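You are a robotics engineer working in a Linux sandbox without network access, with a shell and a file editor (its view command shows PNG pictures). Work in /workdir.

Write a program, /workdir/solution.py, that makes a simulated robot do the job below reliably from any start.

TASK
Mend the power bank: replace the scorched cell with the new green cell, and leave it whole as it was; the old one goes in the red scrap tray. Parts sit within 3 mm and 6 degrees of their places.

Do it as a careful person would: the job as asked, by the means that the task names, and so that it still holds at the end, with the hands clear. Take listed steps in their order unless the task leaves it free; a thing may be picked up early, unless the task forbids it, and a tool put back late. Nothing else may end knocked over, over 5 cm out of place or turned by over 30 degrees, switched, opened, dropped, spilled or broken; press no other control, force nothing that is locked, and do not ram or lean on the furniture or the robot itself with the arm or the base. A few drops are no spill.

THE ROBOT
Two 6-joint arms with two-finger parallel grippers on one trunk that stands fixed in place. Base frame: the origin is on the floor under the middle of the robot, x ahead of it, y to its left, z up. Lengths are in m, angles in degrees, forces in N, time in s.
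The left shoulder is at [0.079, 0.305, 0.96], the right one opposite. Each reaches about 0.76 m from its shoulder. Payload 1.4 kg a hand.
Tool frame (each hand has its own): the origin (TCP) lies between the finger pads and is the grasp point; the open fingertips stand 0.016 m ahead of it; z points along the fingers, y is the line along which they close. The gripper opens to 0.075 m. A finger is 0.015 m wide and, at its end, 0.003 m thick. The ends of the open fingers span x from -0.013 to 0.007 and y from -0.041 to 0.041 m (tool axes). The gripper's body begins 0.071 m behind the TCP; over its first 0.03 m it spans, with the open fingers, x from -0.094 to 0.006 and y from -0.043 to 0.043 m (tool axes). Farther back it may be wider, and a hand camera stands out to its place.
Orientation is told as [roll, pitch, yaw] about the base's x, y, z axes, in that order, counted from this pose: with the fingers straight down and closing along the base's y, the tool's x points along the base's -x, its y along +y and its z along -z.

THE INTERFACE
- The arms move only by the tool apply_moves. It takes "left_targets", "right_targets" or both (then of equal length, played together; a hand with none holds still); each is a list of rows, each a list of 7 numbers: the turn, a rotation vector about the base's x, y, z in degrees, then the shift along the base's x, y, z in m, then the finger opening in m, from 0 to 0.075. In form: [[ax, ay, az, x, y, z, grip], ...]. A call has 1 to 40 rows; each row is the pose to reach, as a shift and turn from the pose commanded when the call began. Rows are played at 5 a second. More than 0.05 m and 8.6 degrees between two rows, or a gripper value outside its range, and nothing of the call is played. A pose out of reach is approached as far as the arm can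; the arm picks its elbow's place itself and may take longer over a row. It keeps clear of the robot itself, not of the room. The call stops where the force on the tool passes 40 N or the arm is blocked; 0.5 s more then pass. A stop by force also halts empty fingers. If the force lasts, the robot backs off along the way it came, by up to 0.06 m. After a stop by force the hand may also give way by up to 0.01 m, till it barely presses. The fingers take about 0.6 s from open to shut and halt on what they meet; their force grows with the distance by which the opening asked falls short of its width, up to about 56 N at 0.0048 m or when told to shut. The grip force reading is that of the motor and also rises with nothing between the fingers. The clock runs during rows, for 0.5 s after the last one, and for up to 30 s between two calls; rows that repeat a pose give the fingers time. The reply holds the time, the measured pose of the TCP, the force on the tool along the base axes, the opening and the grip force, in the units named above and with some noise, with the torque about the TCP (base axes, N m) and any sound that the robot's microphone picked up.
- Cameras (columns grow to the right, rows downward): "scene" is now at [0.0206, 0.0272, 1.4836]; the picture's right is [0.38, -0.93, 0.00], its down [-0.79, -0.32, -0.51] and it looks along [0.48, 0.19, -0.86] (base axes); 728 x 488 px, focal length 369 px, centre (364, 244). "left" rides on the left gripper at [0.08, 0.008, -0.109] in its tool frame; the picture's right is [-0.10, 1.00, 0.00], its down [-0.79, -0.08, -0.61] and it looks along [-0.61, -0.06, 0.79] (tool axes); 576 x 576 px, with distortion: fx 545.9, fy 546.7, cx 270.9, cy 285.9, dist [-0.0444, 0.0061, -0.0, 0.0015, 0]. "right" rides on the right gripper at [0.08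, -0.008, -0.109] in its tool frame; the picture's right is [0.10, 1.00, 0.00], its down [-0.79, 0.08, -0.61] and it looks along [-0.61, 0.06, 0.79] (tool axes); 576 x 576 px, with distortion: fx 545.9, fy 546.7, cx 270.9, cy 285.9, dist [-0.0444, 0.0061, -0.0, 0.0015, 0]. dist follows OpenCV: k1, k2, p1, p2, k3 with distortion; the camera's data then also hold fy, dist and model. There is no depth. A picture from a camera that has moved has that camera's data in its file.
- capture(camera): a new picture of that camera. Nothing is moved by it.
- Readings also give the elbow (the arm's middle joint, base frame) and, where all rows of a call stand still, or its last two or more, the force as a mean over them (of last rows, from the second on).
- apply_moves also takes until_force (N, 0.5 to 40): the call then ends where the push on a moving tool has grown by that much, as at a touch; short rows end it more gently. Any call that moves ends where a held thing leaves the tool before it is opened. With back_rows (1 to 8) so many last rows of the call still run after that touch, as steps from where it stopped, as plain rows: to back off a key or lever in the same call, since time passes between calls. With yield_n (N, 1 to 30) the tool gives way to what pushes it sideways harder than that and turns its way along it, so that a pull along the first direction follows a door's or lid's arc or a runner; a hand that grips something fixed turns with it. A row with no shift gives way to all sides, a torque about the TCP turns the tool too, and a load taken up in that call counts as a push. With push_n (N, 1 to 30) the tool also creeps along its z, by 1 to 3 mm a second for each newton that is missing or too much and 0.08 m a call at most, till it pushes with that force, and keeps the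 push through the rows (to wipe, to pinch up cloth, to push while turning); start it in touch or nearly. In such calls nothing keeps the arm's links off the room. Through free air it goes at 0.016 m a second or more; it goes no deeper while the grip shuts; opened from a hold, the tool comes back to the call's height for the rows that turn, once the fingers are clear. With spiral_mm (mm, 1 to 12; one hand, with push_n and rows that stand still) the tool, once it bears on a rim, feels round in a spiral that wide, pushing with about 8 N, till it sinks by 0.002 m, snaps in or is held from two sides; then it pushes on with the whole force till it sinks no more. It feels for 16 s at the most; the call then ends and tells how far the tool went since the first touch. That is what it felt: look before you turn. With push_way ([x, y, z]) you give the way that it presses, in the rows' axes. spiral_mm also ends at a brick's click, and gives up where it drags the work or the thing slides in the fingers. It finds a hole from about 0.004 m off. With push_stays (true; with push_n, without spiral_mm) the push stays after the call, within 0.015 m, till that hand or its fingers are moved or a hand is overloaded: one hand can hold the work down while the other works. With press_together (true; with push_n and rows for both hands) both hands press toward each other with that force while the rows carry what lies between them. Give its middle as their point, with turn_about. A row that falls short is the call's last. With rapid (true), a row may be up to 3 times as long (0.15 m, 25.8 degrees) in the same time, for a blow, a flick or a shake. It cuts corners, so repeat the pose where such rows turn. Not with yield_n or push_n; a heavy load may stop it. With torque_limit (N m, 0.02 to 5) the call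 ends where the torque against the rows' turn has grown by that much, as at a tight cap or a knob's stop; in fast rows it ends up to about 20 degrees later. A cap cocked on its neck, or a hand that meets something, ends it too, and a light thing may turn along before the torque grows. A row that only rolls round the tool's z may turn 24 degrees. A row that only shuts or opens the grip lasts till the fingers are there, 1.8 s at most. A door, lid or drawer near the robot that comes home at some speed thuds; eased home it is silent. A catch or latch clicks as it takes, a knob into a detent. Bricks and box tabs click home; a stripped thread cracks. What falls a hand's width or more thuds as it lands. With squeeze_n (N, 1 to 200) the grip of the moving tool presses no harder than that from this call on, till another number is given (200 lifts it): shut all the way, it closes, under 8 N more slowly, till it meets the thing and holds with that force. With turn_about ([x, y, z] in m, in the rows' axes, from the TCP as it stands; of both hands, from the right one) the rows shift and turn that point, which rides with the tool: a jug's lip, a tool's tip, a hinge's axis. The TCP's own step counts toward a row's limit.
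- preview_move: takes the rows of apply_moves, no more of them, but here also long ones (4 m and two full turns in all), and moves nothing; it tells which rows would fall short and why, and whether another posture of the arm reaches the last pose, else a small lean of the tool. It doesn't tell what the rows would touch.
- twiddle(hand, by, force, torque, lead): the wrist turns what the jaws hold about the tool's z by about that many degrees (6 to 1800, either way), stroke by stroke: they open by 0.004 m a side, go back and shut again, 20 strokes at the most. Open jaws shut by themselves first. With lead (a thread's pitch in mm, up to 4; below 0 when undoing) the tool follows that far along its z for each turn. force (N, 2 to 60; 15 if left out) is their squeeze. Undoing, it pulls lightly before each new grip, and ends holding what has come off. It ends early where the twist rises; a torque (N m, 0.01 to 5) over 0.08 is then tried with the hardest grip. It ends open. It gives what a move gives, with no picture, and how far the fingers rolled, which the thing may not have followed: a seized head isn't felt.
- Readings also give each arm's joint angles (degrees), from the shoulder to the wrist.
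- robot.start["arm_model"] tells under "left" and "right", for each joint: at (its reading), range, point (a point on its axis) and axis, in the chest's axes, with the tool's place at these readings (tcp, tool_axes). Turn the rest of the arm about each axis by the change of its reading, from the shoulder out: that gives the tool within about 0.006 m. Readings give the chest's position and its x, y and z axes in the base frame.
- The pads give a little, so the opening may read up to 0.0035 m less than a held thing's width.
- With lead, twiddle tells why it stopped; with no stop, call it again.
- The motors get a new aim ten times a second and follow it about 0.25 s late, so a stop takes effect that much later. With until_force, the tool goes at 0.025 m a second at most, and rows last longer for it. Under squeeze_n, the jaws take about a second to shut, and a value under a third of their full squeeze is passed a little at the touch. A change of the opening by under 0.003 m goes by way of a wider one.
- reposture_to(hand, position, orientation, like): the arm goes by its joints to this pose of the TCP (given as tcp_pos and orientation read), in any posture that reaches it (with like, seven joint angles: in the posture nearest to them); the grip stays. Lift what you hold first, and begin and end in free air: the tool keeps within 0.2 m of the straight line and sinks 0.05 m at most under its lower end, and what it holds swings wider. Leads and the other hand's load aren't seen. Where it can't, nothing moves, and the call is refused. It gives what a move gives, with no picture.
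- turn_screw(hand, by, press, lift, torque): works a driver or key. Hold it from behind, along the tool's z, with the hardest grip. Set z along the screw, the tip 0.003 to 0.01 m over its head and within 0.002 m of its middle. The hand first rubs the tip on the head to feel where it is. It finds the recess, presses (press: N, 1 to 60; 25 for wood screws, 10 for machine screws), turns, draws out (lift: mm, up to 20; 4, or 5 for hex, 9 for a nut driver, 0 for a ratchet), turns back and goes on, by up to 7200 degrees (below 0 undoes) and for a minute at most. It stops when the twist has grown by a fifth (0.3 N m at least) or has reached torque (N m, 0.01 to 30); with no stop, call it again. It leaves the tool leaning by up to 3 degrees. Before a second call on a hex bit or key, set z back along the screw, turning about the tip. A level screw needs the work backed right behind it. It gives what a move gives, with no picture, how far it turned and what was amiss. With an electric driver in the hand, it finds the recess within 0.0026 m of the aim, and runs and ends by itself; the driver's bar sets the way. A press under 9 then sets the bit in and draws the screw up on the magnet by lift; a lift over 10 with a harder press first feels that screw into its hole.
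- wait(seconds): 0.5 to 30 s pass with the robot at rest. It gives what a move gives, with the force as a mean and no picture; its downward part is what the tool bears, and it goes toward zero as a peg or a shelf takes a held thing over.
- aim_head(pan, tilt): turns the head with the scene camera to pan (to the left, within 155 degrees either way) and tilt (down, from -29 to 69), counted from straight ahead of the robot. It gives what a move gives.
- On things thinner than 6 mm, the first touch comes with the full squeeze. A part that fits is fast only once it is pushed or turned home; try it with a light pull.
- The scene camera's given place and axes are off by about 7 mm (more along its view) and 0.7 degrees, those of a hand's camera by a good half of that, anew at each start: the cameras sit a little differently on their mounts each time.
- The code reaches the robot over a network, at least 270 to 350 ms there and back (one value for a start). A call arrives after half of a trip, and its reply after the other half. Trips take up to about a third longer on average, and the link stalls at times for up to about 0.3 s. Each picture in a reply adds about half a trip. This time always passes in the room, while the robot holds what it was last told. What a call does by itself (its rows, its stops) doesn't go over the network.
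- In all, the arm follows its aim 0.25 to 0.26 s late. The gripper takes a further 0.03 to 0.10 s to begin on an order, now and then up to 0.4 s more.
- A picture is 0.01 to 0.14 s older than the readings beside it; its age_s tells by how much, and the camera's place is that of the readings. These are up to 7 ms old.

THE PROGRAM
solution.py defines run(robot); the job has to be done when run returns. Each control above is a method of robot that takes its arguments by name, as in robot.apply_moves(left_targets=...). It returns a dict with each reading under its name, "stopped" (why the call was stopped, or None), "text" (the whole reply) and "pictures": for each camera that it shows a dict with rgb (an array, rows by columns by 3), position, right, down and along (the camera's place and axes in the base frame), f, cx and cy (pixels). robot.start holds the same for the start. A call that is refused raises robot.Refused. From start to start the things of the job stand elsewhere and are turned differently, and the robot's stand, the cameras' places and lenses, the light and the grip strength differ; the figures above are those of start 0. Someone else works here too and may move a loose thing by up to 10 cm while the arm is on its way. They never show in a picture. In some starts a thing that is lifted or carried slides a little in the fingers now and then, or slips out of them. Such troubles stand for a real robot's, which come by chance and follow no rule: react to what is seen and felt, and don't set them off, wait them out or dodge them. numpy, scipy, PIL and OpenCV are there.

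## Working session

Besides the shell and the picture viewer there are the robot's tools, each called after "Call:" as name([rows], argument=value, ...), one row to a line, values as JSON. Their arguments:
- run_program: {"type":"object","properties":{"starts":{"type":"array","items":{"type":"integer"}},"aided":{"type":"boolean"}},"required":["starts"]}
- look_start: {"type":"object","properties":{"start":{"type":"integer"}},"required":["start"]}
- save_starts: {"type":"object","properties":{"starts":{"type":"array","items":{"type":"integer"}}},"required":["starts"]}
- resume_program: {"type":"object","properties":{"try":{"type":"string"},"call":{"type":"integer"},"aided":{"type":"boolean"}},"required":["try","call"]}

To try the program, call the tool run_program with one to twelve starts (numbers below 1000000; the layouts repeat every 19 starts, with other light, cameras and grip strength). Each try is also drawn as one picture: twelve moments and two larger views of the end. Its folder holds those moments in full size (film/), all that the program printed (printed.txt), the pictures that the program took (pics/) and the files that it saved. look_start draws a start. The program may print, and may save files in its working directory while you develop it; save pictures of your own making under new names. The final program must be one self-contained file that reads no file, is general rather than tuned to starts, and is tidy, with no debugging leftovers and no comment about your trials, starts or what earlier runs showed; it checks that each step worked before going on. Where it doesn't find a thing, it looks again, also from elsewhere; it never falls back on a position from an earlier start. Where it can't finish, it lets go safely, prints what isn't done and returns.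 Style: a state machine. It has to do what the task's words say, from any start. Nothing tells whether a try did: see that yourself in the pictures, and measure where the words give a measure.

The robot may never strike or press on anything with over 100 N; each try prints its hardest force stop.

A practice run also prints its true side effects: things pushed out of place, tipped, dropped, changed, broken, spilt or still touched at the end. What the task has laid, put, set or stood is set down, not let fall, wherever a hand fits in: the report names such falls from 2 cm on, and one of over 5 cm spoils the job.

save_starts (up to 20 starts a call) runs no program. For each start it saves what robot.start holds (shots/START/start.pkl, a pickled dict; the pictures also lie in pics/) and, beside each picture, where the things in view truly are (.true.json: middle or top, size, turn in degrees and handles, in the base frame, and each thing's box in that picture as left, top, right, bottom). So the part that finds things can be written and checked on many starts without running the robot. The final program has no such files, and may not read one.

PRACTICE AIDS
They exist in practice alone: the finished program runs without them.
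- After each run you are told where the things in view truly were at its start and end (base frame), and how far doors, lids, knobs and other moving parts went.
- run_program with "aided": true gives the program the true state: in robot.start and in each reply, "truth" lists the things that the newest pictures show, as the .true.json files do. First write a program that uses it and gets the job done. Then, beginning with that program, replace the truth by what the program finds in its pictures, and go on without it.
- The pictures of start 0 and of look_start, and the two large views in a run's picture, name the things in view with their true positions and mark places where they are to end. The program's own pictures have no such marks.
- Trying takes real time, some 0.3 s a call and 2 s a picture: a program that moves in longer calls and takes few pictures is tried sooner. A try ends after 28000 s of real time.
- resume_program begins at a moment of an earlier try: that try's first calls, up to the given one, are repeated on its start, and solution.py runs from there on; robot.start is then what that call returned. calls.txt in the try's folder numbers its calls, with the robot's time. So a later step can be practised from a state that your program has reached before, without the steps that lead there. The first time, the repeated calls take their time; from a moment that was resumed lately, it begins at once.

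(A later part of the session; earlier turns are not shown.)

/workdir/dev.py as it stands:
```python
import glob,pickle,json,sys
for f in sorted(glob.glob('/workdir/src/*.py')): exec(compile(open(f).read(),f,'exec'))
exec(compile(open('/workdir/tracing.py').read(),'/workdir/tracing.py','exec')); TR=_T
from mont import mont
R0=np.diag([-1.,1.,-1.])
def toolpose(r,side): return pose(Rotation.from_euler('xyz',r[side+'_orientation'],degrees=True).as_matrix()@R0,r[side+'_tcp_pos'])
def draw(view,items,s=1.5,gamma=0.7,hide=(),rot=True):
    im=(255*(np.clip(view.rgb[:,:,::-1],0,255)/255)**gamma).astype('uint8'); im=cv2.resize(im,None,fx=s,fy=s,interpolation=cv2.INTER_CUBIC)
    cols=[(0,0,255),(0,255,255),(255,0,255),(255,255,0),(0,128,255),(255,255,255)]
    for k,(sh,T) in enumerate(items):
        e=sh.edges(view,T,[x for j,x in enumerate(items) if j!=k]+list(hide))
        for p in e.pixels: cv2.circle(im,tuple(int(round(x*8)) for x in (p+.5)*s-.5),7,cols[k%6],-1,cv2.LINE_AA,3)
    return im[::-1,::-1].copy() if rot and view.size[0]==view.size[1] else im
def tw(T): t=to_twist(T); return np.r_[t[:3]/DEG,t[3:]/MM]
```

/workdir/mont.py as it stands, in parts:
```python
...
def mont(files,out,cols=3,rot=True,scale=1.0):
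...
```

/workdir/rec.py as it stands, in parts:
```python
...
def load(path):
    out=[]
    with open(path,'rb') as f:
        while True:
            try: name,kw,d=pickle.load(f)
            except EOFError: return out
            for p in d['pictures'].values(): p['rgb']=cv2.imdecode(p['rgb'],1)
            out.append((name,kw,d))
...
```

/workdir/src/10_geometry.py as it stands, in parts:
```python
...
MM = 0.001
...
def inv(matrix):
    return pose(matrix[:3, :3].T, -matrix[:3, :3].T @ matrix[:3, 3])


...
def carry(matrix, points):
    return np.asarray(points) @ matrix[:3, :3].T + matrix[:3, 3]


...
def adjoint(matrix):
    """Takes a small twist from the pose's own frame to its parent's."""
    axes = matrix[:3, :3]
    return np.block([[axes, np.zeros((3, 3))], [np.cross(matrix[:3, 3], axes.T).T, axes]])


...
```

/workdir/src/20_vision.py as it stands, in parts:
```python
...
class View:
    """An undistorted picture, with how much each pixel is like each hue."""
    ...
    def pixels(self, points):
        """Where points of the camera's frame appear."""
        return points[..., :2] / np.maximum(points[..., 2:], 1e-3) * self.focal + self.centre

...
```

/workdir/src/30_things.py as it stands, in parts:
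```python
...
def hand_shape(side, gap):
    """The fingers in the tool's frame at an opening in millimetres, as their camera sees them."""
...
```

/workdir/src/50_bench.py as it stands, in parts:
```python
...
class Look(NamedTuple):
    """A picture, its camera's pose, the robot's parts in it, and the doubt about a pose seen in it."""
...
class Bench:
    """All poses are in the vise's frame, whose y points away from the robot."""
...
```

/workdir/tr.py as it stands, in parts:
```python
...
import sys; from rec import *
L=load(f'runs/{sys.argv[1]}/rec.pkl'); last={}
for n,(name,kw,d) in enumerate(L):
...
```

```bash
cd /workdir && cat rec.py mont.py && for s in 57 58 59 60 62 65 69 71 72; do echo "== $s"; grep DROP runs/015_start$s/log.txt | grep -v later | sed 's/  */ /g'; done; ls runs/015_start57 runs/015_start57/pics | head -40
```

```text
import pickle,time,cv2,numpy as np
class Rec:
    """dev wrapper: records every reply"""
    def __init__(s,robot):
        s._r=robot; s.start=robot.start; s.Refused=robot.Refused; s.f=open('rec.pkl','wb'); s.n=0; s.truth={}; s._put('start',{},robot.start)
    def _put(s,name,kw,rep):
        d=dict(rep); d['pictures']={k:{**p,'rgb':cv2.imencode('.png',np.ascontiguousarray(p['rgb']))[1]} for k,p in (rep.get('pictures') or {}).items()}
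        for t in rep.get('truth') or []:
            if 'centre' in t: s.truth[t['name']]=t
        s.last=rep
        pickle.dump((name,kw,d),s.f); s.f.flush()
    def __getattr__(s,name):
        def call(**kw):
            s.n+=1
            try: rep=getattr(s._r,name)(**kw)
            except s.Refused as e: s._put(name,kw,{'refused':str(e)}); raise
            s._put(name,kw,rep); return rep
        return call
def load(path):
    out=[]
    with open(path,'rb') as f:
        while True:
            try: name,kw,d=pickle.load(f)
            except EOFError: return out
            for p in d['pictures'].values(): p['rgb']=cv2.imdecode(p['rgb'],1)
            out.append((name,kw,d))
class End(BaseException): pass
class Replay:
    class Refused(Exception): pass
    def __init__(s,path): s.log=load(path); s.start=s.last=s.log[0][2]; s.n=0; s.truth={}
    def __getattr__(s,name):
        def call(**kw):
            s.n+=1
            if s.n>=len(s.log) or s.log[s.n][0]!=name: raise End(f'replay ends at {s.n}: asked {name}')
            d=s.last=s.log[s.n][2]
            if 'refused' in d: raise s.Refused(d['refused'])
            for t in d.get('truth') or []:
                if 'centre' in t: s.truth[t['name']]=t
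            return d
        return call
import sys,cv2,numpy as np,glob,os
def mont(files,out,cols=3,rot=True,scale=1.0):
    ims=[]
    for f in files:
        im=cv2.imread(f) if isinstance(f,str) else f
        if rot and im.shape[0]==576 and im.shape[1]==576: im=im[::-1,::-1].copy()
        if scale!=1: im=cv2.resize(im,None,fx=scale,fy=scale,interpolation=cv2.INTER_CUBIC if scale>1 else cv2.INTER_AREA)
        if isinstance(f,str): cv2.putText(im,os.path.basename(f)[:-4],(5,18),0,0.55,(0,255,255),1)
        ims.append(im)
    h=max(i.shape[0] for i in ims); w=max(i.shape[1] for i in ims)
    rows=(len(ims)+cols-1)//cols
    M=np.zeros((rows*h,cols*w,3),np.uint8)
    for k,im in enumerate(ims):
        M[(k//cols)*h:(k//cols)*h+im.shape[0],(k%cols)*w:(k%cols)*w+im.shape[1]]=im
    cv2.imwrite(out,M)
if __name__=='__main__':
    mont(sys.argv[4:],sys.argv[1],int(sys.argv[2]),True,float(sys.argv[3]))
== 57
 25 DROP cover [ -34. -109. 148.] -> [ -45. -120. 15.] 8.0 90
 47 DROP charging board [-119. 52. 116.] -> [-118. 50. 8.] -4.0 0
 70 DROP contact bridge [ 90. -157. 115.] -> [ 91. -166. 4.] 11.0 180
 94 DROP scorched cell [-167. -60. 140.] -> [-175. 32. 9.] 216.0 90
== 58
 28 DROP cover [ -90. -103. 122.] -> [-146. -85. 15.] -8.0 90
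 48 DROP charging board [173. 27. 91.] -> [174. 27. 8.] 0.0 0
 71 DROP contact bridge [ -79. -141. 67.] -> [ -78. -176. 4.] -31.0 180
 95 DROP scorched cell [ 28. -80. 129.] -> [ 50. -152. 13.] -84.0 90
== 59
 30 DROP cover [ 2. -90. 139.] -> [ 78. -81. 15.] 28.0 90
 51 DROP charging board [ -44. -124. 68.] -> [ -45. -125. 8.] -42.0 0
 74 DROP contact bridge [-154. 46. 118.] -> [-163. 40. 4.] -20.0 0
 97 DROP scorched cell [-121. -48. 116.] -> [-126. -81. 9.] -10.0 90
== 60
 29 DROP cover [-11. -87. 124.] -> [ 33. -115. 39.] 17.0 0
 53 DROP charging board [145. 25. 118.] -> [147. 25. 8.] 19.0 0
 72 DROP contact bridge [ -96. -184. 58.] -> [ -96. -184. 4.] 0.0 0
 96 DROP scorched cell [-136. -56. 122.] -> [-110. -54. 9.] -89.0 90
== 62
 26 DROP cover [ 2. -130. 156.] -> [ 62. -154. 15.] 22.0 90
 49 DROP charging board [-39. -89. 95.] -> [-38. -87. 8.] -11.0 0
 89 DROP contact bridge [ -67. -148. 108.] -> [ -67. -148. 4.] 0.0 0
 115 DROP scorched cell [-130. -51. 141.] -> [-120. -35. 9.] -27.0 90
== 65
 26 DROP cover [ 1. -68. 154.] -> [ 71. -91. 23.] -34.0 102
 46 DROP charging board [ -35. -109. 83.] -> [ -30. -103. 8.] -29.0 0
 66 DROP contact bridge [-97. 68. 96.] -> [-95. 69. 4.] -5.0 0
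 89 DROP scorched cell [-119. -51. 120.] -> [-122. -79. 9.] 158.0 90
== 69
 27 DROP cover [ -4. -75. 130.] -> [ -59. -100. 15.] -5.0 90
 49 DROP charging board [ 71. -124. 116.] -> [ 71. -124. 8.] 0.0 0
 68 DROP contact bridge [-151. 37. 77.] -> [-153. 39. 4.] -25.0 0
 89 DROP scorched cell [-114. -44. 134.] -> [-102. -47. 9.] 77.0 90
== 71
 27 DROP cover [-15. -74. 144.] -> [ 10. -104. 15.] 23.0 90
 48 DROP charging board [108. 18. 109.] -> [109. 66. 11.] -65.0 90
 70 DROP contact bridge [110. 35. 101.] -> [110. 35. 25.] 1.0 7
 94 DROP scorched cell [-154. -61. 105.] -> [-161. -61. 37.] -15.0 0
== 72
 26 DROP cover [ -8. -144. 145.] -> [ 20. -171. 15.] -44.0 90
 49 DROP charging board [160. 19. 115.] -> [160. 18. 8.] 0.0 0
 68 DROP contact bridge [ 142. -132. 118.] -> [ 146. -124. 4.] -11.0 0
 94 DROP scorched cell [-139. -55. 145.] -> [-260. 33. 9.] 163.0 90
runs/015_start57:
calls.txt
drops.pkl
f0004.jpg
f0006.jpg
f0008.jpg
f0010.jpg
f0012.jpg
f0014.jpg
f0018.jpg
f0020.jpg
f0027.jpg
f0029.jpg
f0031.jpg
f0033.jpg
f0040.jpg
f0042.jpg
f0049.jpg
f0051.jpg
f0053.jpg
f0055.jpg
f0063.jpg
f0065.jpg
f0072.jpg
f0074.jpg
f0076.jpg
f0078.jpg
f0081.jpg
f0087.jpg
f0089.jpg
f0096.jpg
f0098.jpg
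film
film.png
log.txt
pics
printed.txt
rec.pkl
solution.py
```

```bash
cd /workdir && cat > drops.py <<'EOF'
# load the looks of the drop experiments as (bench, look, thing, entry)
from dev import *
from rec import load
import types
def cases(pattern='runs/01[5-9]_start*'):
    for d in sorted(glob.glob(pattern)):
        try: D=pickle.load(open(d+'/drops.pkl','rb'))
        except FileNotFoundError: continue
        L=load(d+'/rec.pkl'); b=Bench(types.SimpleNamespace(start=L[0][2])); cells=b.cells
        for e in D:
            for k,v in e['things'].items():
                t=getattr(b,k); t.pose=v
                if hasattr(t,'seated'): t.seated=v is not None and np.allclose(v,t.seat)
            b.cells=[c for c in cells if any(np.allclose(c.seat,s) for s in e['cells'])]
            b.bare,b.heights=e['bare'],e['heights']
            view=View(L[e['n']][2]['pictures'][e['cam']])
            own=[] if e['cam']=='scene' else [(hand_shape(e['cam'],round(e['gap']/MM*2)/2),inv(e['mount']))]
            doubt=(lambda p,e=e:e['doubt']) if e['cam']=='scene' else (lambda p,e=e:adjoint(inv(p))@e['doubt']@adjoint(inv(p)).T)
            t=[t for t in (b.cover,b.board,b.bridge,b.old,b.new) if t.name==e['name']][0]; t.pose=None; t.last_pose=e['last']
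            e['id']=d[5:8]+'/'+d.split('start')[1]+'/'+str(e['n'])
            yield b,Look(view,e['camera'],own,doubt),t,e
def crop(look,e,im=None,s=1,size=300):
    p=look.view.pixels(carry(inv(look.camera),e['true'][0])); r=(55 if e['cam']=='scene' else 200)
    im=(255*(np.clip(look.view.rgb[:,:,::-1],0,255)/255)**.75).astype('uint8') if im is None else im
    c=cv2.resize(cv2.getRectSubPix(im,(int(2*r*s),)*2,tuple((p+.5)*s-.5)),(size,size),interpolation=cv2.INTER_AREA if r*s>size/2 else cv2.INTER_CUBIC)
    if e['cam']!='scene': c=c[::-1,::-1].copy()
    cv2.putText(c,e['id'],(3,14),0,.5,(0,255,255),1); return c
EOF
export OMP_NUM_THREADS=1 OPENBLAS_NUM_THREADS=1; python - <<'EOF'
from drops import *
ims={}
for b,look,t,e in cases(): ims.setdefault(t.name,[]).append(crop(look,e,size=210))
for k,v in ims.items(): print(k,len(v)); mont(v,'v/d_'+k.split()[-1]+'.jpg',9,False)
EOF
```

```text
cover 27
charging board 27
contact bridge 27
scorched cell 27
```

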